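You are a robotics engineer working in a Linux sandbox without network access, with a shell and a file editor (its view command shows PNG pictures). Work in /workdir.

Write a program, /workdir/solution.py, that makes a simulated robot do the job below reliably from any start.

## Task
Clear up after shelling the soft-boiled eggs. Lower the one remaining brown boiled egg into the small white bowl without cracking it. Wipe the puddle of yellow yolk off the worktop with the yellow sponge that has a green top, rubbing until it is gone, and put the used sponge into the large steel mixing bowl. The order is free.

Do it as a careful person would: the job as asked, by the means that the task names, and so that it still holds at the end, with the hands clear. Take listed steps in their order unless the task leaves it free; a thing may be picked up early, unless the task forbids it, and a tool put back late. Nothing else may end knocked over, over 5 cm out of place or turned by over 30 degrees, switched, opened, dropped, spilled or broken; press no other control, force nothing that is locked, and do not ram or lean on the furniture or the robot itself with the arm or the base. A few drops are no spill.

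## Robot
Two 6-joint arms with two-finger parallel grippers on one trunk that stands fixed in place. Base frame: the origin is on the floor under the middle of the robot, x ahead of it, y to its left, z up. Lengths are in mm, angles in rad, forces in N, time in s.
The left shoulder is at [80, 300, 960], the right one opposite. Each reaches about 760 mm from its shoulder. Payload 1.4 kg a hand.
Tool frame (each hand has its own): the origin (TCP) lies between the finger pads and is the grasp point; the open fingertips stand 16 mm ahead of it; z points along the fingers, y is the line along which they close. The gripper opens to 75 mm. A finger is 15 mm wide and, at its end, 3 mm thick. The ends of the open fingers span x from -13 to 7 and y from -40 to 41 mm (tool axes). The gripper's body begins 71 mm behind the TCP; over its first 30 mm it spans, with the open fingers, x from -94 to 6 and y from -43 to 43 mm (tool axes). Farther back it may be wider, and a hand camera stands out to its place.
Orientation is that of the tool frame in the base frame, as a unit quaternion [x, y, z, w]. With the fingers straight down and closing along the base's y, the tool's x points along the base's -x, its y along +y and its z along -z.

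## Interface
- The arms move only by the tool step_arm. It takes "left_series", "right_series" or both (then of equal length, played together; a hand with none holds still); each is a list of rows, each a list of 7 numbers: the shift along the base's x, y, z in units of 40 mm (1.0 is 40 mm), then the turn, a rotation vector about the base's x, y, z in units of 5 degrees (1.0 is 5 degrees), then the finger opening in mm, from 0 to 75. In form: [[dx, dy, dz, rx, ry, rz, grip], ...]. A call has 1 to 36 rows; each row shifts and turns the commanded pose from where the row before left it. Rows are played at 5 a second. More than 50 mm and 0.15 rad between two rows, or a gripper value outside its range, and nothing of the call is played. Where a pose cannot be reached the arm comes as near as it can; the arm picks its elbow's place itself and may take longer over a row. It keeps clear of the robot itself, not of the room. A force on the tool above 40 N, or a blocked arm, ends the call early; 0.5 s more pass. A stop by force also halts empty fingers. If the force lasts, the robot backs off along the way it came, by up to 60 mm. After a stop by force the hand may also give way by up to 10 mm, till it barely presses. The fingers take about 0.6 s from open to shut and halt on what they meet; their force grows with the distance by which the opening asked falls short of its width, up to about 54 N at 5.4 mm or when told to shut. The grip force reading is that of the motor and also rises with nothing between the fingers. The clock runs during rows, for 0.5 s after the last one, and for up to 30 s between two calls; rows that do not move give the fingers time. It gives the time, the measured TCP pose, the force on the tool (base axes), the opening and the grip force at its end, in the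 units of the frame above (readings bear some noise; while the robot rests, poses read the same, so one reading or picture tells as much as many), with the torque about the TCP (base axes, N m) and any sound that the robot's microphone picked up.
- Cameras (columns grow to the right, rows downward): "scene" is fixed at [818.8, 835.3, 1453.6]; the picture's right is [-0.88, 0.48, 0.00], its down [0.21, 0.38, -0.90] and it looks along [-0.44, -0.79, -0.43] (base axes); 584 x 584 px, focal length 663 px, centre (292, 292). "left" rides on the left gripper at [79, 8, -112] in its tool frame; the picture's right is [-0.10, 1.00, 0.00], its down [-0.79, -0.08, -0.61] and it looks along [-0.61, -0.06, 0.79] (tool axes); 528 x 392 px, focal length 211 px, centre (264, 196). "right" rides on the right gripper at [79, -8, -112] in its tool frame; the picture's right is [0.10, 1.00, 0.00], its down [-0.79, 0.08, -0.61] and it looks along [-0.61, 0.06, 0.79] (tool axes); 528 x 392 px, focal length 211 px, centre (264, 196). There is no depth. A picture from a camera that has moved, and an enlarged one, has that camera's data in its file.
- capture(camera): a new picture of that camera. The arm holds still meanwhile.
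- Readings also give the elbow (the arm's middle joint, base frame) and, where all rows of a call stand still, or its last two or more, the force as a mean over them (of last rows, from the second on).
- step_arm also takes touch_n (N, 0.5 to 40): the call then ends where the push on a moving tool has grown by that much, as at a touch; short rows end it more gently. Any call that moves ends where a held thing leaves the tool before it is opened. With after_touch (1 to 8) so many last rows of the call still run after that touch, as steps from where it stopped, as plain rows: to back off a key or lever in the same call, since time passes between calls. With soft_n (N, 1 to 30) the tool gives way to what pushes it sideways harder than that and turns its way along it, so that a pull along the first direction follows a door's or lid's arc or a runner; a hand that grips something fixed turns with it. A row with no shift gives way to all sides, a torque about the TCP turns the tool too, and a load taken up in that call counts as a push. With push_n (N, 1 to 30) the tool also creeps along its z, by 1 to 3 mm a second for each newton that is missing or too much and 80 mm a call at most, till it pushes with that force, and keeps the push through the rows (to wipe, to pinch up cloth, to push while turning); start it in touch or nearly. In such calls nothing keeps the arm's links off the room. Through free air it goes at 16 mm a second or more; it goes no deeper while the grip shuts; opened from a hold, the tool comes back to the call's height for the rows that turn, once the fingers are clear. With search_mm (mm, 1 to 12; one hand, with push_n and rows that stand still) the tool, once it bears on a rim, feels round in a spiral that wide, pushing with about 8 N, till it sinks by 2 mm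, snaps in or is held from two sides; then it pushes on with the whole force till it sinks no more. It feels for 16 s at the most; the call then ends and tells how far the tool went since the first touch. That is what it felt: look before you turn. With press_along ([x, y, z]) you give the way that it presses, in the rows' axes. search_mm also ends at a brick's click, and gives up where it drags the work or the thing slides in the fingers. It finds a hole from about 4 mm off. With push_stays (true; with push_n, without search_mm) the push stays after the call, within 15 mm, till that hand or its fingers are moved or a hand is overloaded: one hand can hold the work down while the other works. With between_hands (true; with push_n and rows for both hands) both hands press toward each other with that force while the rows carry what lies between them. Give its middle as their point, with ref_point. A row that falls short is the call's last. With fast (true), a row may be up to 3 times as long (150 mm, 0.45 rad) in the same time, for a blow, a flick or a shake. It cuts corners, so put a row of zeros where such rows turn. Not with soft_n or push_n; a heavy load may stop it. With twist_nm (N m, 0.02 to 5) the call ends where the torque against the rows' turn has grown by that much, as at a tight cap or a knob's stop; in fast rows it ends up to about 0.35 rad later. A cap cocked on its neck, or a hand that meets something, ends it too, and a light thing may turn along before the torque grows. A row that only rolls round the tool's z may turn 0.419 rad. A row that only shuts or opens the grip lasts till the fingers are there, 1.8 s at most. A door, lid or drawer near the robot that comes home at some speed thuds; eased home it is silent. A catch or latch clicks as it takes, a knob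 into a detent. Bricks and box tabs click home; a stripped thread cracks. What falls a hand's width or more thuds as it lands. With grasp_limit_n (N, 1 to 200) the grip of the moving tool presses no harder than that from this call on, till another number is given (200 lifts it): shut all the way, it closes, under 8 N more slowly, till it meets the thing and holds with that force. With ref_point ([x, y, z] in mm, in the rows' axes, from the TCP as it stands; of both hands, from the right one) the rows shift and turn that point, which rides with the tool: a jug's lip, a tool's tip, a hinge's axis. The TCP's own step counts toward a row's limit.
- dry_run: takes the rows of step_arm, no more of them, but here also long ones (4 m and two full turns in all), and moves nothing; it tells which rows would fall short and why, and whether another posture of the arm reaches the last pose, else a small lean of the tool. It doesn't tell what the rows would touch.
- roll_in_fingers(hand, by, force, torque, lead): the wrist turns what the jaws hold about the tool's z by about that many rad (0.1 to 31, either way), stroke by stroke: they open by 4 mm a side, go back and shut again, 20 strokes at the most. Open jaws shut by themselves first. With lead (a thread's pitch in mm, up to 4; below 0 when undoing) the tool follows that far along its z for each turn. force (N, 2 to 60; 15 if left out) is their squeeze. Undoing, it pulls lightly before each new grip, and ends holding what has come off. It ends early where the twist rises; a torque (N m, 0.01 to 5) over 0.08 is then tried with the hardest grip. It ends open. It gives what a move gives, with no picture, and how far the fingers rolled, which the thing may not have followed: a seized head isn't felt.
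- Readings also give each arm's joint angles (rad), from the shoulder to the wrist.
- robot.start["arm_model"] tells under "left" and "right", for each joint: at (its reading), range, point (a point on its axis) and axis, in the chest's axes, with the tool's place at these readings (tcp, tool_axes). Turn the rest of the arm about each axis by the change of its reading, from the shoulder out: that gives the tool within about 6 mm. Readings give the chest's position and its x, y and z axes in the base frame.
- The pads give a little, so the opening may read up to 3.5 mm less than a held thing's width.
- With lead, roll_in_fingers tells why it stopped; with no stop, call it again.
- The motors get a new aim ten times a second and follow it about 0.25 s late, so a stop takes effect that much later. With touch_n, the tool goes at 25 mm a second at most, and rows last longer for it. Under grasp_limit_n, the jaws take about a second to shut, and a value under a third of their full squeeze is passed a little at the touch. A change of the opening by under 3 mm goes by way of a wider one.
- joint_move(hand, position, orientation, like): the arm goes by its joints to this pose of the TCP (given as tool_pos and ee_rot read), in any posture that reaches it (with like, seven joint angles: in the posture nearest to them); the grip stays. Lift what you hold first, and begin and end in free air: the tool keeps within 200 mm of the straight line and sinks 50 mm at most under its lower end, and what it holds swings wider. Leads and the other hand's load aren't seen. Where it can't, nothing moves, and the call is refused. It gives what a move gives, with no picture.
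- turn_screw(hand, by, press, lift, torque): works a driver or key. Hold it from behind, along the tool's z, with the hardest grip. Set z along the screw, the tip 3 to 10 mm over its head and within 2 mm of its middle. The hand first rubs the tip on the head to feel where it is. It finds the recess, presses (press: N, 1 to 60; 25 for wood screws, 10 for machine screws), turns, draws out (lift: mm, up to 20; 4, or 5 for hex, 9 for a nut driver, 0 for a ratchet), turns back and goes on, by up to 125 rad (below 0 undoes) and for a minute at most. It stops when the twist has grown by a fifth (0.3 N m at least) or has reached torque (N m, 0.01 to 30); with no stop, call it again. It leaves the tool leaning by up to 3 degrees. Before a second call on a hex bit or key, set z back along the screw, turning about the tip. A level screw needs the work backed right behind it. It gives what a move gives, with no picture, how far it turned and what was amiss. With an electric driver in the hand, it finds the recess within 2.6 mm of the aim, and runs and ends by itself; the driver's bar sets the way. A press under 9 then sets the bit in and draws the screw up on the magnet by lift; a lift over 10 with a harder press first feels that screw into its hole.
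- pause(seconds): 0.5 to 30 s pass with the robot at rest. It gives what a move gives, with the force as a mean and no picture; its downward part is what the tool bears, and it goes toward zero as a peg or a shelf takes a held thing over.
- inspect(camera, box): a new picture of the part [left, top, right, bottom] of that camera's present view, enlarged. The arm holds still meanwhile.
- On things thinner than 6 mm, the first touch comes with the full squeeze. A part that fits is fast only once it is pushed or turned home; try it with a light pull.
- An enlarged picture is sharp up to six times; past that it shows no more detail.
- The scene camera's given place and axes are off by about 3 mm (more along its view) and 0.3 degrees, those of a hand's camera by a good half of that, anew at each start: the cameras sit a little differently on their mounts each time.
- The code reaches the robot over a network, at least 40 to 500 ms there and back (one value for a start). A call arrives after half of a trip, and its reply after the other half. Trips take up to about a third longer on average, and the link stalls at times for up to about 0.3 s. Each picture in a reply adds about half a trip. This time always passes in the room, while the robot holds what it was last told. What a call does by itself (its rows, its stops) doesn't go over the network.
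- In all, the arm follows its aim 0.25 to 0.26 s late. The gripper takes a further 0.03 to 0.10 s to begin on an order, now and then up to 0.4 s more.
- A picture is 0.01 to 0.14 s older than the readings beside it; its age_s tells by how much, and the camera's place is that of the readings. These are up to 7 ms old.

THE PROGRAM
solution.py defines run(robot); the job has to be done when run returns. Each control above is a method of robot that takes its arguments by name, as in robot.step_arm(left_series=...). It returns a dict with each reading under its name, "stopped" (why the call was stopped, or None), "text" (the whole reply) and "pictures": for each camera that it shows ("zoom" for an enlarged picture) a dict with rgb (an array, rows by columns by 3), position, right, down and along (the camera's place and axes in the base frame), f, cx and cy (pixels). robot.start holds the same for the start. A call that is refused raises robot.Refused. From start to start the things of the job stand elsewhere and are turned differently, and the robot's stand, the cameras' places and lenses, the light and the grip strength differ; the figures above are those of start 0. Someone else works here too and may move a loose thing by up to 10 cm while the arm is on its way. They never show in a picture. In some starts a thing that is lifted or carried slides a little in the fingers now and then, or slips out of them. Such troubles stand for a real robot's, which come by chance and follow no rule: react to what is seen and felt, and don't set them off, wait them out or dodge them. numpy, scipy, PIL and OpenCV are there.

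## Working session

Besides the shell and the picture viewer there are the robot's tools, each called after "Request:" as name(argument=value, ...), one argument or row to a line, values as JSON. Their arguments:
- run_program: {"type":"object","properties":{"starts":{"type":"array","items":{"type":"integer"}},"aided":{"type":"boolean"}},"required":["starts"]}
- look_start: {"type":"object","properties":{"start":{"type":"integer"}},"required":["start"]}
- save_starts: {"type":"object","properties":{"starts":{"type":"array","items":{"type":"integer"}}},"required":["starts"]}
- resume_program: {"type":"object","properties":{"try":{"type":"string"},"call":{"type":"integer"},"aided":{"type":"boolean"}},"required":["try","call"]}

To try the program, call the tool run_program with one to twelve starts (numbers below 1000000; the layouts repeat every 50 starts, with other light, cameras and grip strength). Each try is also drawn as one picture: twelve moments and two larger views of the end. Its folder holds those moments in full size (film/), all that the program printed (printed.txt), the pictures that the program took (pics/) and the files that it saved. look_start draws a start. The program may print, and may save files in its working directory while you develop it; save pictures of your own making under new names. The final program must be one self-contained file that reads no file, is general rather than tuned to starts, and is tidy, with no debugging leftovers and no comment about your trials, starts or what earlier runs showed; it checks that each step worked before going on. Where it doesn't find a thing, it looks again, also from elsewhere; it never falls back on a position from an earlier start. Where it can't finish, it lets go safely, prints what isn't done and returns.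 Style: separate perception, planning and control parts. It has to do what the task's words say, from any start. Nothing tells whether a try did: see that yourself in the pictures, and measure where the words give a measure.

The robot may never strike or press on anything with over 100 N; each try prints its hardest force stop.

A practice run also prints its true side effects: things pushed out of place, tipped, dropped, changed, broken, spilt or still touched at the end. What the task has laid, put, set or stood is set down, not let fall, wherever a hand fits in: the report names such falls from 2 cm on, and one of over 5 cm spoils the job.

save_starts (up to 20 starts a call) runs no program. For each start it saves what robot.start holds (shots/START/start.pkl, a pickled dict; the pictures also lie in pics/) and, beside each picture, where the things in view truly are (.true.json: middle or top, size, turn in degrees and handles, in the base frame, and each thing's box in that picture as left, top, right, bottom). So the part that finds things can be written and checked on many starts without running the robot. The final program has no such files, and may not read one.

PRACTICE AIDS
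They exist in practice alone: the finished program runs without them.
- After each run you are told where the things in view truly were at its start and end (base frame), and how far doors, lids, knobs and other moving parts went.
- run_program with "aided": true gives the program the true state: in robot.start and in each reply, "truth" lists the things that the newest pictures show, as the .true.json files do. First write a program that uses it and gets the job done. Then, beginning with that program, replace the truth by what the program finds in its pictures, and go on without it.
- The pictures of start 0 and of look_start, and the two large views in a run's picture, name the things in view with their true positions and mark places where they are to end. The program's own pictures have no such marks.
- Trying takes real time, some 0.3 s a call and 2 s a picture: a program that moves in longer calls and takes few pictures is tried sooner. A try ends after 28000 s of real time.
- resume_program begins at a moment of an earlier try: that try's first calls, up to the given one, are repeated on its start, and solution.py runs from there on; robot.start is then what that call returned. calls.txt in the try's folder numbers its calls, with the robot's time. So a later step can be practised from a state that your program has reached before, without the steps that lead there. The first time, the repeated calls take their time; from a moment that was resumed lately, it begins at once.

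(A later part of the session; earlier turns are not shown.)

```bash
cd /workdir && wc -l src/*.py && cat src/0_head.py && cat runs/046_start610/log.txt | head -120
```

```text
  109 src/0_head.py
  391 src/1_perc.py
  503 src/2_plan.py
  827 src/3_ctl.py
   56 src/9_dev.py
 1886 total
"""Clear up after shelling the eggs.

The left hand lowers the egg into the white bowl. The right hand wipes up the yolk
with the sponge and sets the sponge down in the steel bowl.

Lengths are in mm and in the base frame. A pose is a pair of the TCP's place and a
matrix whose columns are the tool's axes.
"""
import itertools
import math
from dataclasses import dataclass

import cv2
import numpy as np
from scipy.ndimage import map_coordinates, median_filter, minimum_filter1d
from scipy.optimize import least_squares
from scipy.spatial.transform import Rotation

# ======================================================================================
# The things of the job, and geometry
# ======================================================================================

WORKTOP = 900.0
WORK_AREA = np.array([[270.0, -640.0], [860.0, 640.0]])
EGG_HALF = np.array([28.5, 21.7, 21.7])
SPONGE_HALF = np.array([48.0, 33.0, 16.0])
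SCOURER = 9.5  # thickness of the sponge's green layer


@dataclass(frozen=True)
class BowlShape:
    """A bowl: its wall as (radius, height) from the middle to the rim, and its lip's width."""
    name: str
    wall: tuple
    lip: float
    least_score: float  # that a picture has to give it

    @property
    def radius(self):
        return self.wall[-1][0]

    @property
    def height(self):
        return self.wall[-1][1]


WHITE_BOWL = BowlShape("white bowl", ((0, 6), (28, 6), (46, 16), (61, 32), (71, 51), (75, 67)), 4.0, 0.32)
STEEL_BOWL = BowlShape("steel bowl", ((0, 1), (45, 1), (68, 19), (87, 43), (99, 72), (103, 97), (110, 99)), 7.0, 0.24)


@dataclass
class Thing:
    """Where a thing lies: its middle, and its axes (length, width, height) as columns."""
    centre: np.ndarray
    axes: np.ndarray

    @property
    def yaw(self):
        return math.degrees(math.atan2(self.axes[1, 0], self.axes[0, 0]))

    def apart(self, other):
        """How differently two things lie; a degree counts as a mm."""
        return flat_distance(self.centre, other.centre) + abs(wrap(self.yaw - other.yaw, 180))


X, Y, UP = np.eye(3)


def unit(v):
    return v / np.maximum(np.linalg.norm(v, axis=-1, keepdims=True), 1e-9)


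def rotation(vector):
    return Rotation.from_rotvec(vector).as_matrix()


def rotation_vector(matrix):
    return Rotation.from_matrix(matrix).as_rotvec()


def about(axis, radians):
    return rotation(np.multiply.outer(radians, axis))


def yawed(degrees):
    return about(UP, np.radians(degrees))


def circle(count):
    """Evenly spaced points on the level unit circle."""
    return yawed(np.arange(count) * 360 / count)[:, :, 0]


def wrap(angle, period):
    return (angle + period / 2) % period - period / 2


def flat_distance(a, b):
    return np.linalg.norm((np.asarray(a) - b)[..., :2], axis=-1)


def grid(*values):
    return np.array(list(itertools.product(*values)), float)


def in_work_area(point):
    return np.all((point[..., :2] > WORK_AREA[0]) & (point[..., :2] < WORK_AREA[1]), axis=-1)


sponge likeness 0.90 0
white bowl 0.60 0.07
  see white bowl scene [530.4 390.  900. ] err [0.4 1. ]
2 l shift<get_ready 4 [275.8 299.7 890.3] h-2 t3 lag [-1  0  0] F4 w75.0 0.1 | [560 187 920] y-70  tool [-289 -102  -18] 
5 l travel<park 12 [ 277.9  358.4 1058.9] h15 t14 lag [-1  0  4] F3 w75.0 0.0 | [560 187 920] y-70  tool [-187 -239  190] 
steel bowl 0.31 0.10
  see steel bowl scene [ 601.4 -364.   900. ] err [-0.6  5. ]
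8 r shift<get_ready 8 [ 328.3 -301.6  882.7] h0 t5 lag [0 0 2] F4 w75.0 0.1 | [635 -62 916] y-84 932.0 tool [-305  237  -56] 
11 r travel<park 13 [ 278.1 -356.9 1059.7] h-14 t15 lag [-1 -1  3] F2 w75.0 0.1 | [635 -62 916] y-84 932.0 tool [-227  375  207] 
white bowl 0.60 0.06
  see egg locate [562.1 191.  922.2] 117 err [2.1 4.  2.2] 7
set down 0.00 22.00 ahead 0.00 middle 932.21 929.23 gap 19.53 cost 2.47
egg grasp -32.00 29.00 1.39
17 l travel<hover 24 [ 532.7  224.2 1043.7] h-44 t31 lag [-1 -3  0] F7 w75.0 0.1 | [560 187 920] y-70  tool [ 24 -12 129] 
white bowl 0.59 0.07
  view 0 hover offsets [-0.3 -3.8 -1.2  1.1]
  see egg stage 0 [556. 197. 926.] 109 err [-4. 10.  6.] -1
egg grasp -32.00 29.00 2.26
20 l reach<hover 8 [542.  209.1 980.5] h-44 t29 lag [-1 -2 -3] F3 w75.0 0.1 | [560 187 920] y-70  tool [ 5 -4 67] 
  view 1 hover offsets [-0.7 -3.8 -1.2  0.7]
  see egg stage 1 [555.2 197.  921.9] 111 err [-4.8 10.   1.9] 1
egg grasp -32.00 29.00 2.05
22 l reach<pick_up 8 [552.4 199.7 933.7] h-44 t30 lag [-1 -2 -8] F2 w75.0 0.1 | [560 187 920] y-70  tool [-6 -4 19] 
  view 2 egg_off_grip offsets [-0.7 -3.8 -1.2  0.7]
  see egg between [556.3 196.3 918.3] 113 err [-3.7  9.3 -1.7] 3
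egg in tool [ 3.2  0.2 15.9]
24 l shift<straddle 3 [553.7 199.4 925.5] h-44 t30 lag [-2 -2 -8] F2 w75.0 0.0 | [560 187 920] y-70  tool [-9 -5 11] 
  view 3 egg_off_grip offsets [-0.7 -3.8 -1.2  0.7]
  see egg between [556.4 196.3 917.7] 114 err [-3.6  9.3 -2.3] 4
egg in tool [ 0.3 -0.3  8.8]
25 l shift<close 3 [553.1 199.5 924.1] h-44 t30 lag [ 0 -1 -2] F9 w75.0 0.1 | [560 187 920] y-70  tool [-10  -4  10] 
28 l wait<close<pick_up 2 [553.8 199.4 924.3] h-44 t30 lag [-1 -1 -2] F6 w45.1 7.7 | [562 189 920] y-71  tool [-9 -2 10] 
30 l wait<close<pick_up 2 [553.8 199.4 924.3] h-44 t30 lag [-1 -1 -2] F5 w45.1 7.5 | [562 189 920] y-71  tool [-9 -2 10] 
  view 4 egg_off_grip offsets [-0.7 -3.8 -1.2  0.7]
  see egg between [561.  195.7 918. ] -68 err [-1.   6.7 -2. ] 3
egg held [-3.7  2.3  9.3]
32 l pick_up<attempt 7 [540.5 206.8 950.6] h-44 t27 lag [ 2  2 14] F3 w45.1 11.3 | [549 194 945] y-123  tool [-11  -3  12] 
bowl look 30.00 74.00 38.00 hidden 0.00 steep 0.57 1.90
35 l travel<sight_bowl 21 [ 534.8  239.  1009.5] h-34 t30 lag [-34 145  34] F12 w34.2 0.0 | [  6231  -4929 -59998] y-152  tool [23898 -1306 56641] {'heard': 'crash', 'stopped in row 12 (left hand)': 'the held thing left the tool; the commanded pose is now the measured one'}
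!! Setback: stopped in row 12 (left hand): the held thing left the tool; the commanded pose is now the measured one
36 l wait<close<recover 2 [ 534.8  240.1 1009.7] h-34 t30 lag [ 0 -1  0] F4 w16.2 0.1 | [  6231  -4929 -59998] y-152  tool [24083 -1480 56559] 
37 l wait<close<recover 2 [ 534.8  239.5 1009.4] h-34 t30 lag [0 0 0] F5 w0.0 29.3 | [  6231  -4929 -59998] y-152  tool [23895 -1310 56643] 
38 l wait<close<recover 2 [ 534.8  239.5 1009.4] h-34 t30 lag [0 0 0] F4 w0.0 28.7 | [  6231  -4929 -59998] y-152  tool [24000 -1346 56597] 
39 l wait<close<recover 2 [ 534.9  239.5 1009.4] h-34 t30 lag [0 0 0] F4 w0.0 28.9 | [  6231  -4929 -59998] y-152  tool [24000 -1346 56597] 
40 l wait<close<recover 2 [ 534.9  239.5 1009.5] h-34 t30 lag [0 0 0] F4 w0.0 29.1 | [  6231  -4929 -59998] y-152  tool [24042 -1256 56582] 
41 l wait<close<recover 2 [ 534.9  239.4 1009.5] h-34 t30 lag [0 0 0] F4 w0.0 29.1 | [  6231  -4929 -59998] y-152  tool [24043 -1255 56581] 
42 l wait<open<recover 2 [ 534.9  239.7 1009.4] h-34 t30 lag [ 0 -1  0] F2 w75.0 0.1 | [  6231  -4929 -59998] y-152  tool [23998 -1347 56598] 
44 l recover<succeeds 6 [ 534.7  239.1 1036.7] h-34 t30 lag [ 0  1 -2] F13 w75.0 0.0 | [  6231  -4929 -59998] y-152  tool [24355 -1455 56472] 
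renewed aim [-0.1 -0.3 -2.2]
bowl look 0.00 60.00 38.00 hidden 0.12 steep 0.60 1.81
48 l travel<sight_bowl 12 [ 530.3  387.5 1025.8] h10 t37 lag [0 2 4] F3 w75.0 0.1 | [  6231  -4929 -59998] y-152  tool [33262 -5932 51411] 
  view 5 sight_bowl offsets [-0.5 -3.8 -1.2  0.9]
white bowl 0.47 0.17
  see white bowl hand [530.9 392.  893.5] err [0.9 3. ]
share in white bowl 0.00
white bowl 0.54 0.07
  see egg locate [556.9 228.4 922.4] 136 err [-5674.1  5157.4 60920.4] -72
set down 0.00 22.00 ahead 0.00 middle 925.73 922.75 gap 19.53 cost 2.34
egg grasp -28.00 26.00 0.74
53 l travel<hover 15 [ 532.   253.  1047.7] h-36 t29 lag [ 1 -2 -1] F7 w75.0 0.1 | [  6231  -4929 -59998] y-152  tool [23023 -3325 56963] 
white bowl 0.60 0.07
  view 6 hover offsets [-0.5 -3.8 -1.2  0.9]
  see egg stage 0 [551.2 234.1 926.6] 134 err [-5679.8  5163.1 60924.6] -74
egg grasp -32.00 23.00 0.83
56 l reach<hover 7 [539.7 243.4 981.7] h-39 t23 lag [ 1 -2 -4] F1 w75.0 0.1 | [  6231  -4929 -59998] y-152  tool [17258  -293 58989] 
  view 7 hover offsets [-0.5 -3.8 -1.3  0.9]
  see egg stage 1 [551.3 235.1 924.7] 136 err [-5679.7  5164.1 60922.7] -72
egg grasp -32.00 23.00 0.91
58 l reach<pick_up 8 [548.8 237.7 933.7] h-39 t24 lag [ 1 -2 -5] F10 w75.0 0.1 | [  6231  -4929 -59998] y-152  tool [17295  -277 58928] 
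  view 8 egg_off_grip offsets [-0.5 -3.8 -1.3  0.9]
  see egg between [551.7 234.4 921.1] 135 err [-5679.3  5163.4 60919.1] -73
egg in tool [ 1.1 -0.7 13.2]
59 l shift<straddle 2 [549.4 236.6 928.6] h-40 t24 lag [ 0 -1 -6] F4 w75.0 0.0 | [  6231  -4929 -59998] y-152  tool [17381  -440 58896] 
  view 9 egg_off_grip offsets [-0.5 -3.8 -1.3  0.9]
  see egg between [551.5 234.1 920.9] 136 err [-5679.5  5163.1 60918.9] -72
egg in tool [ 0.1 -0.6  8.3]
61 l shift<close 3 [548.7 236.5 928.5] h-40 t23 lag [ 1 -1 -3] F6 w75.0 0.0 | [  6231  -4929 -59998] y-152  tool [17219  -127 58945] 
64 l wait<close<pick_up 2 [548.1 236.3 928.6] h-40 t23 lag [ 1  0 -3] F6 w43.5 8.9 | [  6231  -4929 -59998] y-152  tool [16700  -193 59094] 
65 l wait<close<pick_up 2 [548.1 236.3 928.6] h-40 t23 lag [ 1  0 -3] F5 w43.5 9.6 | [  6231  -4929 -59998] y-152  tool [16700  -193 59094] 
  view 10 egg_off_grip offsets [-0.5 -3.8 -1.3  0.9]
  see egg between [592.8 201.9 904.7] 88 err [-5638.2  5130.9 60902.7] 60
!! Setback: the egg is not between the fingers
66 l wait<open<recover 2 [548.2 236.4 928.6] h-40 t23 lag [ 1  0 -3] F2 w74.6 0.1 | [  6231  -4929 -59998] y-152  tool [16699  -194 59094] 
69 l recover<succeeds 12 [ 537.5  237.1 1017.6] h-40 t26 lag [0 0 1] F8 w74.6 0.0 | [  6231  -4929 -59998] y-152  tool [19674 -2245 58223] 
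renewed aim [0.  0.2 1.6]
bowl look 0.00 60.00 38.00 hidden 0.12 steep 0.60 1.81
74 l travel<sight_bowl 15 [ 531.6  389.9 1018.2] h10 t37 lag [-1  2  5] F7 w74.6 0.0 | [  6231  -4929 -59998] y-152  tool [33260 -6315 51358] 
  view 11 sight_bowl offsets [-0.4 -3.8 -1.3  0.9]
white bowl 0.45 0.16
  see white bowl hand [529.4 392.5 893.8] err [-0.6  3.5]
share in white bowl 0.00
white bowl 0.51 0.07
  see egg locate [583.5 184.5 919.3] -130 err [-5647.5  5113.5 60917.3] 22
set down 0.00 22.00 ahead 0.00 middle 925.98 923.00 gap 19.53 cost 2.31
egg grasp 40.00 35.00 2.31
79 l travel<hover 16 [ 527.   166.6 1036.6] h27 t34 lag [ 1 -2 -2] F5 w74.6 0.0 | [  6231  -4929 -59998] y-152  tool [32295 -6949 51889] 
white bowl 0.58 0.07
  view 12 hover offsets [-0.1 -3.5 -1.2  1.3]
  see egg stage 0 [592.2 195.1 909.5] 36 err [-5638.8  5124.1 60907.5] 8
egg grasp 36.00 35.00 1.28
82 l reach<hover 10 [572.1 183.  963.5] h25 t36 lag [ 0  1 -7] F2 w74.6 0.0 | [  6231  -4929 -59998] y-152  tool [33089 -6780 51319] 
  view 13 hover offsets [-0.1 -3.5 -1.2  1.3]
  see egg stage 1 [779.9 607.5 919.7] -19 err [-5451.1  5536.5 60917.7] -47
egg grasp 0.00 53.00 647.37
!! Setback: the egg lies where the fingers cannot get round it
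84 l wait<open<recover 2 [572.  183.  963.3] h25 t36 lag [ 1  1 -6] F2 w74.6 0.2 | [  6231  -4929 -59998] y-152  tool [33112 -6780 51304] 
86 l recover<succeeds 10 [ 556.4  187.2 1017.1] h25 t35 lag [0 1 6] F4 w74.6 0.0 | [  6231  -4929 -59998] y-152  tool [32528 -7328 51667] 
renewed aim [-0.4  0.5  6.3]
bowl look 0.00 60.00 38.00 hidden 0.12 steep 0.60 1.81
91 l travel<sight_bowl 15 [ 529.5  390.6 1018.6] h12 t37 lag [0 2 5] F2 w74.6 0.0 | [  6231  -4929 -59998] y-152  tool [33306 -6689 51282] 
  view 14 sight_bowl offsets [-0.1 -3.5 -1.2  1.3]
white bowl 0.46 0.18
  see white bowl hand [529.4 392.5 893.3] err [-0.6  3.5]
share in white bowl 0.00
white bowl 0.52 0.07
  see egg locate [583.7 184.9 919.3] -132 err [-5647.3  5113.9 60917.3] 20
set down 0.00 22.00 ahead 0.00 middle 925.48 922.50 gap 19.53 cost 2.28
egg grasp 40.00 35.00 2.13
96 l travel<hover 16 [ 528.9  165.6 1041.5] h27 t35 lag [ 0 -1 -6] F4 w74.6 0.1 | [  6231  -4929 -59998] y-152  tool [33183 -6141 51434] 
white bowl 0.58 0.07
```

```bash
cd /workdir && cat src/3_ctl.py
```

```text
# ======================================================================================
# Control
# ======================================================================================

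EGG_SQUEEZE, EGG_HOLD, RIM_SQUEEZE, SPONGE_SQUEEZE, PINCH, FULL_SQUEEZE = 7.0, 14.0, 6.0, 9.0, 50.0, 200.0  # N
MOST_LAG, MOST_LAG_PULLING = 55.0, 135.0  # of the hand behind its aim; the latter is about 35 N
RUB_DEPTH = 18.0  # how far the aim lies under the rubbing hand; about 5 N
SPLASH = 100.0  # how far round the puddle, and round each stroke of the sponge, yolk is looked for
LOOKOUTS = ((540, 220), (600, 420), (680, 120), (430, 60), (430, 380))  # for the left hand; mirrored for the right
ATTEMPTS, RUBBING_ROUNDS = 8, 12


class Setback(Exception):
    """A step did not work out; the part of the job that it belongs to is begun again."""


class Overload(Setback):
    """The hand met more force than it may exert."""


class Impasse(Exception):
    """Trying again would not help."""


def succeeds(step):
    try:
        step()
    except Setback as setback:
        print(f"Setback: {setback}")
        return False
    return True


class Arm:
    """Moves one arm and takes its pictures. All poses are corrected by the arm's calibration."""

    def __init__(self, robot, side):
        self.robot, self.side = robot, side
        joints = np.array(robot.start["arm_model"][side]["point"]) + robot.start["chest position"]
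        self.model = ArmModel(np.array([*joints[0, :2], joints[1, 2]]))
        self.grip = OPEN
        self.squeeze = FULL_SQUEEZE
        self.most_lag = MOST_LAG
        self.held = None  # the thing in the fingers, in the tool frame
        self.load = np.zeros((0, 3))  # its surface
        self.taken_at = None  # the pose in which it was gripped
        self.level = WORKTOP  # the worktop's height by this arm's readings
        self.heard_crash = False
        self._take_readings(robot.start)
        self.aim = (self.place, self.read_axes)
        self.camera = self._view(robot.start["pictures"][side])  # in the tool frame
        self.camera.turn(self.pose[1].T, self.place)
        self.camera.origin -= self.place

    @property
    def pose(self):
        return self.place, self.model.true_axes(self.place, self.read_axes)

    @property
    def aimed_pose(self):
        return self.aim[0], self.model.true_axes(*self.aim)

    @property
    def lag(self):
        """How far the aim lies beyond the hand."""
        return self.aim[0] - self.place

    @property
    def body(self):
        """Points on the hand and its load, in the tool frame."""
        return np.vstack([*hand_points(max(self.grip, self.width)), self.load])[::3]

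    def _take_readings(self, reply):
        self.place = np.array(reply[f"{self.side}_tool_pos"], float)
        self.read_axes = Rotation.from_quat(reply[f"{self.side}_ee_rot"]).as_matrix()
        self.width = reply[f"{self.side}_width"]
        self.joints = list(reply[f"{self.side}_joint angles"])
        self.heard_crash |= "crash" in str(reply.get("heard"))

    def _call(self, control, **arguments):
        try:
            return control(**arguments)
        except self.robot.Refused as refusal:
            self.aim = (self.place, self.read_axes)
            raise Setback(f"a call was refused ({refusal})") from refusal

    def _play(self, rows):
        for first in range(0, len(rows), 36):
            series = {f"{self.side}_series": rows[first:first + 36]}
            reply = self._call(self.robot.step_arm, grasp_limit_n=self.squeeze, **series)
            self._take_readings(reply)
            trace(self, reply, len(rows))  #DEV
            strained = np.linalg.norm(self.lag) > self.most_lag
            if reply["stopped"] or strained:
                self.aim = (self.place, self.read_axes)
                reason = reply["stopped"] or "a force holds the hand back"
                raise (Overload if "force" in reason else Setback)(reason)
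        if self.held is not None and self.width < 15:
            raise Setback("the fingers have lost what they held")

    def follow(self, poses, speed=150.0):
        """Aim along straight lines through these poses, at up to this speed in mm/s, and stop softly."""
        steps = []
        for pose in poses:
            if np.linalg.norm(pose[0] - self.aim[0]) < 0.3 and angle_between(pose[1], self.aimed_pose[1]) < 0.3:
                continue
            places, axes = self.model.nearest(*straight(self.aimed_pose, pose, speed / 5, min(6.0, speed / 10)))
            for aim in zip(places, self.model.read_axes(places, axes)):
                shift, turn = aim[0] - self.aim[0], np.degrees(rotation_vector(aim[1] @ self.aim[1].T))
                strides = np.abs(self.model.inverse(*aim)[0] - self.model.inverse(*self.aim)[0]) / self.model.STRIDE
                parts = math.ceil(max(np.linalg.norm(shift) / 45, np.linalg.norm(turn) / 8, *strides, 1))
                steps += [np.concatenate([shift / 40, turn / 5]) / parts] * parts
                self.aim = aim
        if steps and speed > 35:
            steps[-1:] = [steps[-1] * share for share in (0.55, 0.3, 0.15)]
        self._play([[*map(float, step), self.grip] for step in steps])

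    def reach(self, pose, speed=50.0):
        """Bring the hand itself, not just its aim, to a nearby pose."""
        self.follow([(pose[0] + self.lag.clip(-16, 16), pose[1])], speed)

    def settle(self, pose, sideways=1.5, otherwise=4.0):
        """Correct what the soft joints leave over, most finely along the line of closing."""
        for _ in range(3):
            miss = pose[0] - self.place
            across = (miss @ pose[1][:, 1]) * pose[1][:, 1]
            if np.linalg.norm(miss - across) > otherwise:
                self.shift(across + 0.7 * (miss - across).clip(-12, 12), speed=30)
            elif np.linalg.norm(across) > sideways:
                self.shift(across, speed=30)
            else:
                return

    def shift(self, by, speed=80.0):
        self.follow([(self.aim[0] + by, self.aimed_pose[1])], speed)

    def touch_down(self, expected):
        """Sink slowly till the hand stays farther behind its aim than the joints' friction explains."""
        down = -UP - 0.25 * yawed(self.model.bearing(self.place))[:, 0]  # under a push the hand strays outward
        for _ in range(8):
            height = self.place[2]
            push = 20.0 if height > expected + 4 else 14.0
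            self.shift(down * np.clip(push + self.lag[2], 2, 12), speed=15)
            if height - self.place[2] < 1.0 and self.lag[2] < 2 - push:
                return

    def held_back(self, way):
        """Whether the hand has followed a move along this way less than it does when free."""
        return self.lag @ unit(way * (1, 1, 0)) > 10

    def pull(self, way):
        """Pull harder and harder till the load follows, but not beyond the robot's limit of force."""
        start = self.pose
        self.most_lag = MOST_LAG_PULLING
        try:
            self.shift(way * 80, speed=50)
            while self.held_back(way):
                self.shift(way * 12, speed=30)
        except Overload as overload:
            succeeds(lambda: self.follow([start], speed=50))
            raise Impasse("the load is stuck fast") from overload
        finally:
            self.most_lag = MOST_LAG

    def renew_aim(self):
        """Give the aim outright; after a stop or many steps, it is not known exactly where the robot has it."""
        self.aim = self.model.forward(np.clip(self.model.inverse(*self.aim)[0], self.model.LOW, self.model.HIGH))
        position, orientation = self.aim[0].tolist(), Rotation.from_matrix(self.aim[1]).as_quat().tolist()
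        self._take_readings(self._call(self.robot.joint_move, hand=self.side, position=position,
                                       orientation=orientation, like=self.joints))
        note('renewed aim', self.lag)  #DEV

    def travel(self, worktop, pose, speed=150.0):
        end = (pose[0] + UP * 3, pose[1])
        self.follow(plan_route(self.model, worktop, self.aimed_pose, end, self.body, self.held is not None), speed)

    def wait(self, seconds):
        self._play([[0.0] * 6 + [self.grip]] * math.ceil(seconds * 5))

    def open(self, opening=OPEN):
        self.held, self.load, self.grip = None, np.zeros((0, 3)), float(min(opening, OPEN))
        self.wait(0.4)

    def close(self, squeeze):
        """Shut the fingers with a limited force, and wait till they have come to rest."""
        self.shift(-0.55 * self.lag)  # or the hand would creep toward its aim meanwhile
        self.grip, self.squeeze = 0.0, squeeze
        for _ in range(6):
            before = self.width
            try:
                self.wait(0.4)
            except Setback:
                continue
            if abs(before - self.width) < 1:
                return

    def hold(self, thing, surface, grip):
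        """Note a thing on the worktop as gripped in this pose: the fingers have drawn it to their middle."""
        self.level = WORKTOP + 0.7 * np.clip(thing.centre[2] + surface[:, 2].min() - WORKTOP, -20, 20)
        place, axes = self.taken_at = grip
        self.held = Thing((thing.centre - place) @ axes * (1, 0, 1), axes.T @ thing.axes)
        self.load = surface @ self.held.axes.T + self.held.centre

    def carried(self):
        """The held thing in the base frame."""
        place, axes = self.pose
        return Thing(place + axes @ self.held.centre, axes @ self.held.axes)

    def _view(self, picture, whole=True):
        view = View(picture)
        for points in (np.vstack(hand_points(self.width)), self.load):
            view.clear &= ~grown(view.silhouette(placed(points, self.place, self.read_axes)), 6)
        if whole and (view.origin[2] > WORKTOP + 110 or not self.model.sightings):
            self.model.calibrate(self.place, self.read_axes, *straight_edges(view))
        view.turn(self.pose[1] @ self.read_axes.T, self.place)
        return view

    def look(self, box=None):
        """A picture by the hand's camera, or the part of it in `box`, enlarged."""
        if box is None:
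            picture = self._call(self.robot.capture, camera=self.side)["pictures"][self.side]
        else:
            picture = self._call(self.robot.inspect, camera=self.side, box=box)["pictures"]["zoom"]
        view = self._view(picture, whole=box is None); keep(self, view); return view  #DEV
        return self._view(picture, whole=box is None)


class Job:
    """What both parts of the job need: finding things, coming near them and setting them down in a bowl."""

    name = bowl = colour = None  # the thing, the bowl that it belongs in, and its colour mask
    fragility = 0.0

    def __init__(self, robot, arm, worktop):
        self.robot, self.arm, self.worktop = robot, arm, worktop
        self.done = False

    def pick_up(self):
        raise NotImplementedError

    def release_opening(self):
        raise NotImplementedError

    def use(self):
        """Do what is to be done with the thing before it goes into the bowl."""

    def check_room(self, room):
        """Make sure that this much room is enough for the hand in the bowl."""
        if room < -20:
            raise Setback(f"the {self.bowl.name} is out of reach")

    def scene(self):
        return View(self.robot.capture(camera="scene")["pictures"]["scene"])

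    def search_bowl(self, view):
        """The bowl, anywhere in front of this arm."""
        return find_bowl(view, self.bowl, near=self.arm.model.base + X * 480, within=300)

    def note_bowl(self, view):
        foot, known = self.search_bowl(view), self.worktop.bowls.get(self.bowl)
        if foot is not None and (known is None or flat_distance(foot, known) > 30):
            self.worktop.bowls[self.bowl] = foot
            compare(self.bowl.name, 'scene', foot)  #DEV

    def look_round(self, first=None):
        """Pictures of the worktop by the hand's camera, from one place after another."""
        model = self.arm.model
        side = math.copysign(1, model.base[1])
        spots = [np.array([x, side * y, WORKTOP]) for x, y in LOOKOUTS]
        for spot in spots if first is None else [first] + spots:
            self.arm.travel(self.worktop, plan_look(model, spot, height=190, before=110))
            yield self.arm.look()

    def locate(self, name, finder):
        """Find a thing with the scene camera, or else with the hand's."""
        view = self.scene()
        self.note_bowl(view)
        found = finder(view)
        views = self.look_round()
        while found is None:
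            view = next(views, None)
            if view is None:
                raise Setback(f"the {name} is nowhere to be seen")
            found = finder(view)
        compare(name, 'locate', found)  #DEV
        return found

    def park(self):
        base = self.arm.model.base
        heading = math.copysign(15, base[1])
        place = np.array([*base[:2], WORKTOP + 160]) + yawed(heading)[:, 0] * 225
        self.arm.travel(self.worktop, (place, tool_axes(heading, 15)), speed=190)

    def get_ready(self):
        """Draw back from the worktop's edge, beside which the hand may hang, and rise over it."""
        self.arm.shift(-X * np.clip(self.arm.place[0] - 275, 0, 70), speed=150)
        self.park()

    def hover(self, finder, plan, gaps, sideways):
        """Come nearer in stages, looking anew at each, till the open fingers are in line just over the thing."""
        arm, name, stage = self.arm, self.name, 0
        goal = plan()
        for _ in range(len(gaps) + 9):
            pose = backed_off(goal, gaps[stage])
            if stage == 0:
                arm.travel(self.worktop, arm.model.nearest(*pose))
                self.note_bowl(self.scene())
            else:
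                arm.reach(pose, speed=70)
            seen = finder(arm.look(), arm.level)
            if seen is None:
                raise Setback(f"the {name} is no longer in view")
            compare(name, f'stage {stage}', seen)  #DEV
            moved = flat_distance(seen.centre, getattr(self.worktop, name).centre)
            setattr(self.worktop, name, seen)
            before, goal = goal, plan()
            turned = angle_between(before[1], goal[1])
            if moved > (40 if stage == 0 else 14) or turned > (30 if stage == 0 else 14):
                stage = 0
            elif stage < len(gaps) - 1:
                stage += 1
            elif abs((goal[0] - arm.place) @ goal[1][:, 1]) < sideways:
                return goal
            else:
                sideways += 0.5
        raise Setback(f"the {name} does not keep still")

    def sight_bowl(self):
        """Find the bowl from close by. Gives the picture, and how far the bowl was from its last known place."""
        arm, shape, bowls, confirmed = self.arm, self.bowl, self.worktop.bowls, False
        for _ in range(4):
            arm.travel(self.worktop, plan_bowl_look(arm.model, self.worktop, shape, arm.camera, arm.body), speed=120)
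< truncated lines 333-500 >
...       self.sight_bowl()

    def pick_up(self):
        arm, worktop = self.arm, self.worktop
        worktop.egg = self.locate("egg", find_egg)
        if not self.bowl_shifted and room_for_egg(arm.model, worktop) < 8:
            self.shift_bowl()
        inertia = (1.5 ** count / 70 for count in itertools.count())  # so that the choice of grip settles
        goal = self.hover(find_egg, lambda: self.plan_grasp(next(inertia)), gaps=(125, 48), sideways=4.0)
        arm.reach(backed_off(goal, 2), speed=45)
        for slack in (6, 8, 11):
            self.straddle()
            arm.close(EGG_SQUEEZE)
            if not 36 < arm.width < 62:
                raise Setback("the fingers did not close on the egg")
            miss = self.egg_off_grip()
            note('egg held', miss + EGG_IN_TOOL)  #DEV
            if np.abs(miss).max() < slack:
                break
            arm.open()
        else:
            raise Setback("the fingers get no sure hold of the egg")
        arm.hold(worktop.egg, EGG_SURFACE[::5], arm.pose)
        arm.squeeze = EGG_HOLD
        worktop.egg = None
        arm.follow([backed_off(arm.aimed_pose, 45)], speed=50)

    def egg_off_grip(self):
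        """How far the egg lies from its place between the fingers, in the tool's axes."""
        arm = self.arm
        egg = find_egg(arm.look(), arm.level)
        compare('egg', 'between', egg)  #DEV
        if egg is None or flat_distance(egg.centre, arm.place) > 25:
            raise Setback("the egg is not between the fingers")
        self.worktop.egg = egg
        return (egg.centre - arm.place) @ arm.pose[1] - EGG_IN_TOOL

    def straddle(self):
        for allowance in (2.5, 3.0, 3.5, 4.0, 4.5):
            miss = self.egg_off_grip()
            note('egg in tool', miss + EGG_IN_TOOL)  #DEV
            if np.all(np.abs(miss) < (allowance, 5, allowance)):
                return
            self.arm.shift(0.8 * self.arm.pose[1] @ miss, speed=20)
        raise Setback("the fingers do not come to rest round the egg")


class SpongeJob(Job):
    """Wipes up the yolk and puts the sponge into the steel bowl. The helper's hand watches the wiping."""

    name, bowl, colour, fragility = "sponge", STEEL_BOWL, staticmethod(sponge_colour), SPONGE_FRAGILITY

    def __init__(self, robot, arm, worktop, helper):
        super().__init__(robot, arm, worktop)
        self.helper = helper
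        self.mismatch = np.zeros(3)  # between the places at which the two hands see the same spot
        self.strokes = []  # where the sponge has been landed
        self.grips = 0  # each further one is deeper and firmer
        self.dragging = False  # fingertips that reach the worktop dig in when they are pushed forward
        self.rounds_left = RUBBING_ROUNDS
        self.wiped = False

    def use(self):
        if self.rounds_left and not self.wiped:
            try:
                self.wipe()
            finally:
                succeeds(self.helper.park)

    def release_opening(self):
        return OPEN - 1

    def find_yolk(self):
        worktop = self.worktop
        guess = find_puddle(self.scene(), sponge=worktop.sponge)
        for view in self.look_round(worktop.sponge.centre if guess is None else guess):
            worktop.yolk = find_puddle(view, sponge=find_sponge(view))
            note('yolk', guess, worktop.yolk)  #DEV
            if worktop.yolk is not None:
                return
        raise Setback("the yolk is nowhere to be seen")

    def watch_yolk(self):
        """Point the helper's camera at the yolk."""
        watcher = self.helper.arm
        watcher.travel(self.worktop, plan_look(watcher.model, self.worktop.yolk, height=215, before=230))

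    def match_hands(self):
        """Let the helper see the puddle too, before the sponge can have changed its shape."""
        yolk = self.worktop.yolk
        self.park()
        try:
            self.watch_yolk()
            view = self.helper.arm.look()
        finally:
            succeeds(self.helper.park)
        puddle = find_puddle(view, sponge=find_sponge(view) or self.worktop.sponge)
        if puddle is not None and flat_distance(puddle, yolk) < 70:
            self.mismatch = puddle - yolk
        note('mismatch', puddle, self.mismatch)  #DEV

    def plan_grasp(self):
        return plan_sponge_grasp(self.arm.model, self.worktop, self.worktop.sponge, deeper=min(3 * self.grips, 6))

    def sight_sponge(self):
        arm, worktop = self.arm, self.worktop
        for _ in range(4):
            arm.travel(worktop, plan_look(arm.model, worktop.sponge.centre, height=125, before=55))
            seen = find_sponge(arm.look(), arm.level)
            if seen is None:
                break
            compare('sponge', 'sight', seen)  #DEV
            moved, worktop.sponge = flat_distance(seen.centre, worktop.sponge.centre), seen
            if moved < 40:
                return
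        raise Setback("the sponge is no longer in view")

    def nudge(self):
        """Press the fingertips on the sponge, and slide and turn it. Gives whether it went along."""
        arm, sponge = self.arm, self.worktop.sponge
        opening, axes, shift, turn = plan_nudge(arm.model, self.worktop)
        arm.open(opening)
        touch = pressing_pose(sponge.centre, axes)
        arm.travel(self.worktop, arm.model.nearest(touch[0] + UP * 55, axes))
        arm.reach((touch[0] + UP * 18, axes))
        lag = np.minimum(arm.lag, 3) - UP * 15
        arm.follow([(touch[0] + lag, axes)], speed=35)
        shift = shift + unit(shift) * 10
        poses = [pressing_pose(sponge.centre + lag + share * shift, yawed(share * turn) @ axes)
                 for share in np.linspace(0.25, 1, 4)]
        arm.follow(poses, speed=40)
        arm.shift(-arm.lag * (0.7, 0.7, 0))
        arm.shift(UP * 65)
        arm.open()
        meant = self.worktop.sponge = Thing(sponge.centre + shift, yawed(turn) @ sponge.axes)
        self.sight_sponge()
        return self.worktop.sponge.apart(meant) < self.worktop.sponge.apart(sponge)

    def pinch(self):
        """Push the open fingers round a corner of the sponge, low down so that they do not ride on it."""
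        arm, known = self.arm, self.worktop.sponge
        place, axes = self.hover(lambda view, _: find_caught_sponge(view, known),
                                 lambda: plan_pinch(arm.model, self.worktop)[0], gaps=(75, 45), sideways=2.0)
        ahead = unit(axes[:, 2] * (1, 1, 0))
        before = (place - ahead * 16 - UP * 8, axes)
        arm.reach(before, speed=45)
        arm.settle(before, sideways=3.0)
        arm.shift(ahead * 22, speed=25)
        return arm.pose

    def pull_free(self, grip):
        """Squeeze the sponge hard, pull it out from under what has caught it, and lay it down nearer."""
        arm, worktop, sponge = self.arm, self.worktop, self.worktop.sponge
        place, axes = plan_lay_down(arm.model, worktop, grip)
        arm.close(PINCH)
        arm.squeeze = FULL_SQUEEZE
        arm.pull(plan_pull(worktop, grip))
        worktop.sponge = None
        over = arm.model.nearest(place + UP * 60, axes)
        arm.travel(worktop, over, speed=100)
        arm.reach((place + UP * 8, axes))
        arm.open()
        arm.follow([over], speed=60)
        turn = axes @ grip[1].T
        worktop.sponge = Thing(place + turn @ (sponge.centre - grip[0]), turn @ sponge.axes)
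        self.sight_sponge()

    def topple(self):
        arm = self.arm
        start, end, cost = plan_topple(arm.model, self.worktop)
        if cost > 60:
            raise Impasse("the sponge stands on its side where the hand cannot push it over")
        arm.open(0)
        arm.travel(self.worktop, arm.model.nearest(start[0] + UP * 55, start[1]))
        arm.reach(start)
        arm.settle(start, sideways=6.0, otherwise=6.0)
        arm.reach(end, speed=60)
        arm.shift(UP * 70)
        arm.open()
        self.sight_sponge()

    def make_grippable(self):
        """Lay the sponge flat and shift it, as far as needed. Gives how awkward the grip may still be."""
        self.sight_sponge()
        for bearable in (4, 6, 8, 10, 12, 14):
            note('sponge grasp cost', self.plan_grasp()[1])  #DEV
            if abs(self.worktop.sponge.axes[2, 2]) < 0.5:
                self.topple()
            elif self.plan_grasp()[1] <= bearable:
                return bearable
            elif not self.nudge() and plan_pinch(self.arm.model, self.worktop)[1] < 20:
                self.pull_free(self.pinch())
        raise Setback("the sponge lies where the fingers cannot get round it")

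    def confirm_grasp(self, bearable):
        """The grip, unless a closer look has shown it to be more awkward than is bearable."""
        if abs(self.worktop.sponge.axes[2, 2]) < 0.5:
            raise Setback("the sponge now stands on its side")
        goal, cost = self.plan_grasp()
        if cost > bearable:
            self.nudge()
            raise Setback("the sponge lay awkwardly")
        return goal

    def pick_up(self):
        arm, worktop = self.arm, self.worktop
        worktop.sponge = self.locate("sponge", find_sponge)
        if worktop.yolk is None:
            self.find_yolk()
            self.match_hands()
        bearable = self.make_grippable() + 6
        goal = self.hover(find_sponge, lambda: self.confirm_grasp(bearable), gaps=(85, 45), sideways=1.5)
        arm.reach(goal, speed=45)
        for deeper in (0, 5, 9):
            arm.settle((goal[0] - UP * deeper, goal[1]), sideways=3.0)
            arm.close(SPONGE_SQUEEZE)
            if arm.width > 34:
                break
            arm.open()  # only its upper edge was pinched
        if not 34 < arm.width < 60:
            raise Setback("the fingers did not close on the sponge")
        grip, way = arm.pose, plan_pull(worktop, arm.pose)
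        arm.squeeze += min(2 * self.grips, 6)
        arm.shift(way * 55, speed=50)
        if arm.held_back(way):
            self.pull_free(grip)
            raise Setback("the sponge was caught, and has to be gripped anew")
        arm.hold(Thing(worktop.sponge.centre, yawed(worktop.sponge.yaw)), SPONGE_SURFACE, grip)
        self.grips += 1
        self.dragging = placed(hand_points(arm.width)[0], *grip)[:, 2].min() < placed(arm.load, *grip)[:, 2].min() + 8
        note('dragging', self.dragging)  #DEV
        worktop.sponge = None

    def flat_pose(self, spot, height):
        """The pose that holds the sponge flat, this high over a spot of the worktop."""
        arm = self.arm
        forward = math.copysign(1, arm.held.axes[2, 0])
        axes = yawed(arm.model.bearing(self.worktop.yolk) + 90 * (1 - forward)) @ arm.held.axes.T
        return np.array([*spot[:2], arm.level + SPONGE_HALF[2] + height]) - axes @ arm.held.centre, axes

    @property
    def soiled(self):
        """The places round which yolk may lie."""
        return np.array([self.worktop.yolk, *self.strokes]) * (1, 1, 0) + UP * WORKTOP

    def look_at_yolk(self):
        """An enlarged picture, by the helper's camera, of where yolk may lie."""
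        watcher = self.helper.arm
        return watcher.look(watcher.look().box_round(np.vstack(self.soiled[:, None] + circle(24) * (SPLASH + 25))))

    def yolk_left(self):
        """The spots that still bear yolk."""
        view, margin = self.look_at_yolk(), 8 + np.linalg.norm(self.mismatch) / 2
        covered = covered_by(view, self.arm.carried(), margin)
        if self.worktop.egg is not None:
            covered |= covered_by(view, self.worktop.egg, margin + 15, EGG_SURFACE)
        for shape, foot in self.worktop.bowls.items():
            covered |= covered_by_bowl(view, shape, foot)
        spots, seen = find_smears(view, self.soiled + self.mismatch, SPLASH, covered)
        note('smears', len(spots), 'seen', seen)  #DEV
        if seen < 0.75:
            raise Setback("the place of the yolk is hidden")
        return spots - self.mismatch

    def stand_by(self):
        """Hold the sponge out of the helper's view of the yolk: beside it or, for lack of room, higher up."""
        arm, worktop = self.arm, self.worktop
        beside = np.array([worktop.yolk[0], self.soiled[:, 1].min() - SPLASH - 40, WORKTOP])
        poses = [self.flat_pose(beside + Y * nearer, 45 + 0.7 * nearer) for nearer in range(0, 161, 32)]
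        places, axes = map(np.array, zip(*poses))
        cost = arm.model.strain(places, axes) + crowding(worktop.gap(placed(arm.body, places, axes)), 45)
        arm.travel(worktop, poses[(cost + 0.2 * np.arange(len(poses))).argmin()], speed=120)
        arm.renew_aim()

    def rub(self, spots):
        """Rub to and fro on the yolk, at one place after another."""
        arm = self.arm
        along = yawed(arm.model.bearing(self.worktop.yolk))[:, 0]
        strokes = plan_strokes(self.worktop, spots, along, count=6 if len(spots) > 60 else 4)
        self.strokes += strokes
        arm.travel(self.worktop, self.flat_pose(strokes[0], 40), speed=120)
        place, axes = self.flat_pose(strokes[0], -3)
        arm.reach((place, axes), speed=40)
        arm.touch_down(place[2])
        height = arm.place[2]
        for index, stroke in enumerate(strokes):
            place = np.array([*self.flat_pose(stroke, 0)[0][:2], height - RUB_DEPTH])
            if index:
                arm.follow([(place + UP * (RUB_DEPTH + 28), axes), (place, axes)], speed=70)
            try:
                arm.follow([(aim, axes) for aim in plan_rubbing(place, along, UP * (RUB_DEPTH + 32), self.dragging)])
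            except Overload:
                self.dragging = True
                raise

    def wipe(self):
        self.stand_by()
        self.watch_yolk()
        note('late match', find_puddle(self.look_at_yolk(), sponge=self.arm.carried()))  #DEV
        while True:
            spots = self.yolk_left()
            self.wiped = len(spots) < 2
            if self.wiped or not self.rounds_left:
                return
            self.rounds_left -= 1
            self.rub(spots)
            self.stand_by()


def run(robot):
    robot = Recorder(robot)  #DEV
    worktop = Worktop()
    egg_job = EggJob(robot, Arm(robot, "left"), worktop)
    sponge_job = SpongeJob(robot, Arm(robot, "right"), worktop, helper=egg_job)
    jobs = (egg_job, sponge_job)
    view = View(robot.start["pictures"]["scene"])
    worktop.egg, worktop.sponge = find_egg(view), find_sponge(view)
    for job in jobs:
        job.note_bowl(view)
        succeeds(job.get_ready)
    for job in jobs:
        job.carry_out()
    for done, step in ((egg_job.done and not egg_job.arm.heard_crash, "lowering the egg whole into the white bowl"),
                       (sponge_job.wiped, "wiping up the yolk"),
                       (sponge_job.done, "putting the sponge into the steel bowl")):
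        print(f"{'Done' if done else 'NOT done'}: {step}")
    note('RESULT', egg_job.done, sponge_job.wiped, sponge_job.done)  #DEV
    finale(robot, worktop)  #DEV
```

```bash
cd /workdir && sed -n 328,505p src/3_ctl.py
```

```text
    def sight_bowl(self):
        """Find the bowl from close by. Gives the picture, and how far the bowl was from its last known place."""
        arm, shape, bowls, confirmed = self.arm, self.bowl, self.worktop.bowls, False
        for _ in range(4):
            arm.travel(self.worktop, plan_bowl_look(arm.model, self.worktop, shape, arm.camera, arm.body), speed=120)
            view = arm.look()
            foot = find_bowl(view, shape, bowls[shape], 140, arm.level, slack=15)
            if foot is None and confirmed:  # glare may wash out the rim of a bowl that another picture has shown
                foot = find_bowl(view, shape, bowls[shape], 14, arm.level, slack=15, strictness=0.7)
            compare(shape.name, 'hand', foot)  #DEV
            if foot is None:
                bowls[shape], confirmed = self.locate(shape.name, self.search_bowl), True
                continue
            moved, bowls[shape] = flat_distance(foot, bowls[shape]), foot
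            if moved < 40:
                return view, moved
        raise Setback(f"the {shape.name} could not be made out")

    def go_over_bowl(self, opening):
        """Bring the held thing over the bowl. Gives that pose and the one in which to let go."""
        arm, shape, bowls = self.arm, self.bowl, self.worktop.bowls
        for again in range(4):
            _, moved = self.sight_bowl()
            over, inside, room = plan_set_down(arm.model, self.worktop, shape, arm.load, opening, self.fragility)
            self.check_room(room)
            arm.follow([over], speed=90)
            foot = find_bowl(arm.look(), shape, bowls[shape], 110, arm.level, slack=15)
            compare(shape.name, 'over', foot)  #DEV
            if foot is not None and flat_distance(foot, bowls[shape]) < 18:
                return over, (inside[0] + 0.3 * (foot - bowls[shape]), inside[1])
            if again and moved < 8 and foot is None:  # too little of the rim shows from here
                return over, inside
        raise Setback(f"the {shape.name} does not keep still")

    def set_down(self, over, pose, opening):
        """Lower the held thing till it rests, let go, and draw the hand back."""
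        arm, (place, axes) = self.arm, pose
        way_out = unit(over[0] - place)
        arm.reach((place + way_out * 45, axes), speed=60)
        arm.reach((place + way_out * 13, axes), speed=40)
        arm.settle((place + way_out * 13, axes), sideways=2.0, otherwise=6.0)
        arm.reach(pose, speed=18)
        arm.touch_down(place[2])
        note('down at', arm.place - place)  #DEV
        if np.linalg.norm(arm.place - place) > 25:
            raise Setback("the load did not come to rest where it should")
        arm.shift(-0.3 * arm.lag)
        setattr(self.worktop, self.name, arm.carried())
        arm.open(opening)
        arm.follow([(place + way_out * 40, axes), (over[0] + UP * 8, over[1])], speed=60)

    def put_into_bowl(self):
        opening = self.release_opening()
        self.set_down(*self.go_over_bowl(opening), opening)

    def put_back(self):
        """Set the held thing down where it was taken from."""
        over = self.arm.model.nearest(*backed_off(self.arm.taken_at, 70))
        self.arm.travel(self.worktop, over, speed=100)
        self.set_down(over, self.arm.taken_at, self.release_opening())

    def lies_in_bowl(self):
        """Whether the thing's colour is to be seen in the bowl."""
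        view, _ = self.sight_bowl()
        share = share_in_bowl(view, self.colour(view), self.bowl, self.worktop.bowls[self.bowl])
        note('share in', self.bowl.name, share)  #DEV
        return share > 0.015

    def recover(self):
        """After a setback: keep what is still held, else open; and rise clear."""
        arm = self.arm
        if arm.held is not None:
            arm.close(arm.squeeze)
        if arm.held is None or arm.width < 15:
            arm.open()
        arm.follow([(np.array([*arm.place[:2], max(arm.place[2], WORKTOP + 135)]), arm.pose[1])], speed=80)
        arm.renew_aim()

    def attempt(self):
        if self.bowl not in self.worktop.bowls:  # no way is safe while its place is unknown
            self.worktop.bowls[self.bowl] = self.locate(self.bowl.name, self.search_bowl)
        if self.arm.held is None:
            if self.arm.taken_at is not None and self.lies_in_bowl():
                return
            self.pick_up()
        self.use()
        self.put_into_bowl()
        if not self.lies_in_bowl():
            raise Setback(f"the {self.name} is not to be seen in the {self.bowl.name}")

    def carry_out(self):
        try:
            for _ in range(ATTEMPTS):
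                self.done = succeeds(self.attempt)
                if self.done:
                    break
                succeeds(self.recover)
        except Impasse as impasse:
            print(f"Giving up: {impasse}")
            succeeds(self.recover)
        if self.arm.held is not None and not succeeds(self.put_back):
            succeeds(self.recover)
            succeeds(self.put_back)
        succeeds(self.park)


class EggJob(Job):
    """Lowers the egg into the white bowl."""

    name, bowl, colour, fragility = "egg", WHITE_BOWL, staticmethod(egg_colour), EGG_FRAGILITY

    def __init__(self, robot, arm, worktop):
        super().__init__(robot, arm, worktop)
        self.bowl_shifted = False

    def release_opening(self):
        return self.arm.width + 9

    def plan_grasp(self, inertia):
        worktop = self.worktop
        goal, cost = plan_egg_grasp(self.arm.model, worktop, self.arm.pose[1], inertia)
        if cost > 16 and not self.bowl_shifted and flat_distance(worktop.egg.centre, worktop.bowls[self.bowl]) < 135:
            self.shift_bowl()
            raise Setback("the bowl stood too near the egg")
        if cost > 45:
            raise Setback("the egg lies where the fingers cannot get round it")
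        return goal

    def check_room(self, room):
        if room < 4 and not self.bowl_shifted:
            self.put_back()
            self.shift_bowl()
            raise Setback("the bowl stood too far off")
        if room < -2:
            raise Setback("the hand cannot bring the egg down to the bowl's bottom")

    def take_rim(self):
        """Shut the fingers on the bowl's rim. Gives that pose, and the shift that the bowl needs."""
        arm, worktop = self.arm, self.worktop
        self.sight_bowl()
        foot = worktop.bowls[self.bowl]
        (place, axes), shift = plan_bowl_shift(arm.model, worktop)
        arm.open(RIM_OPENING)
        arm.travel(worktop, arm.model.nearest(place - axes[:, 2] * 60, axes))
        seen = find_bowl(arm.look(), self.bowl, foot, 110, foot[2], slack=8)
        compare(self.bowl.name, 'rim', seen)  #DEV
        if seen is None:
            self.note_bowl(self.scene())
        else:
            worktop.bowls[self.bowl] = seen
        if flat_distance(worktop.bowls[self.bowl], foot) > 18:
            raise Setback("the bowl has been moved")
        place = place + 0.5 * (worktop.bowls[self.bowl] - foot)
        arm.reach((place, axes), speed=40)
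        arm.settle((place, axes), sideways=3.0)
        arm.close(RIM_SQUEEZE)
        if not 1 < arm.width < 15:
            raise Setback("the fingers did not close on the bowl's rim")
        return (place, axes), shift

    def shift_bowl(self):
        """Slide the bowl a little, holding it by its rim."""
        arm = self.arm
        (place, axes), shift = self.take_rim()
        self.bowl_shifted = True
        arm.reach((place + shift, axes), speed=25)
        arm.settle((place + shift, axes), sideways=4.0, otherwise=6.0)
        self.worktop.bowls[self.bowl] += shift
        arm.shift(-0.7 * arm.lag)
        arm.open(RIM_OPENING)
        arm.shift(-axes[:, 2] * 60, speed=60)
        arm.open()
        self.sight_bowl()

    def pick_up(self):
        arm, worktop = self.arm, self.worktop
        worktop.egg = self.locate("egg", find_egg)
        if not self.bowl_shifted and room_for_egg(arm.model, worktop) < 8:
```

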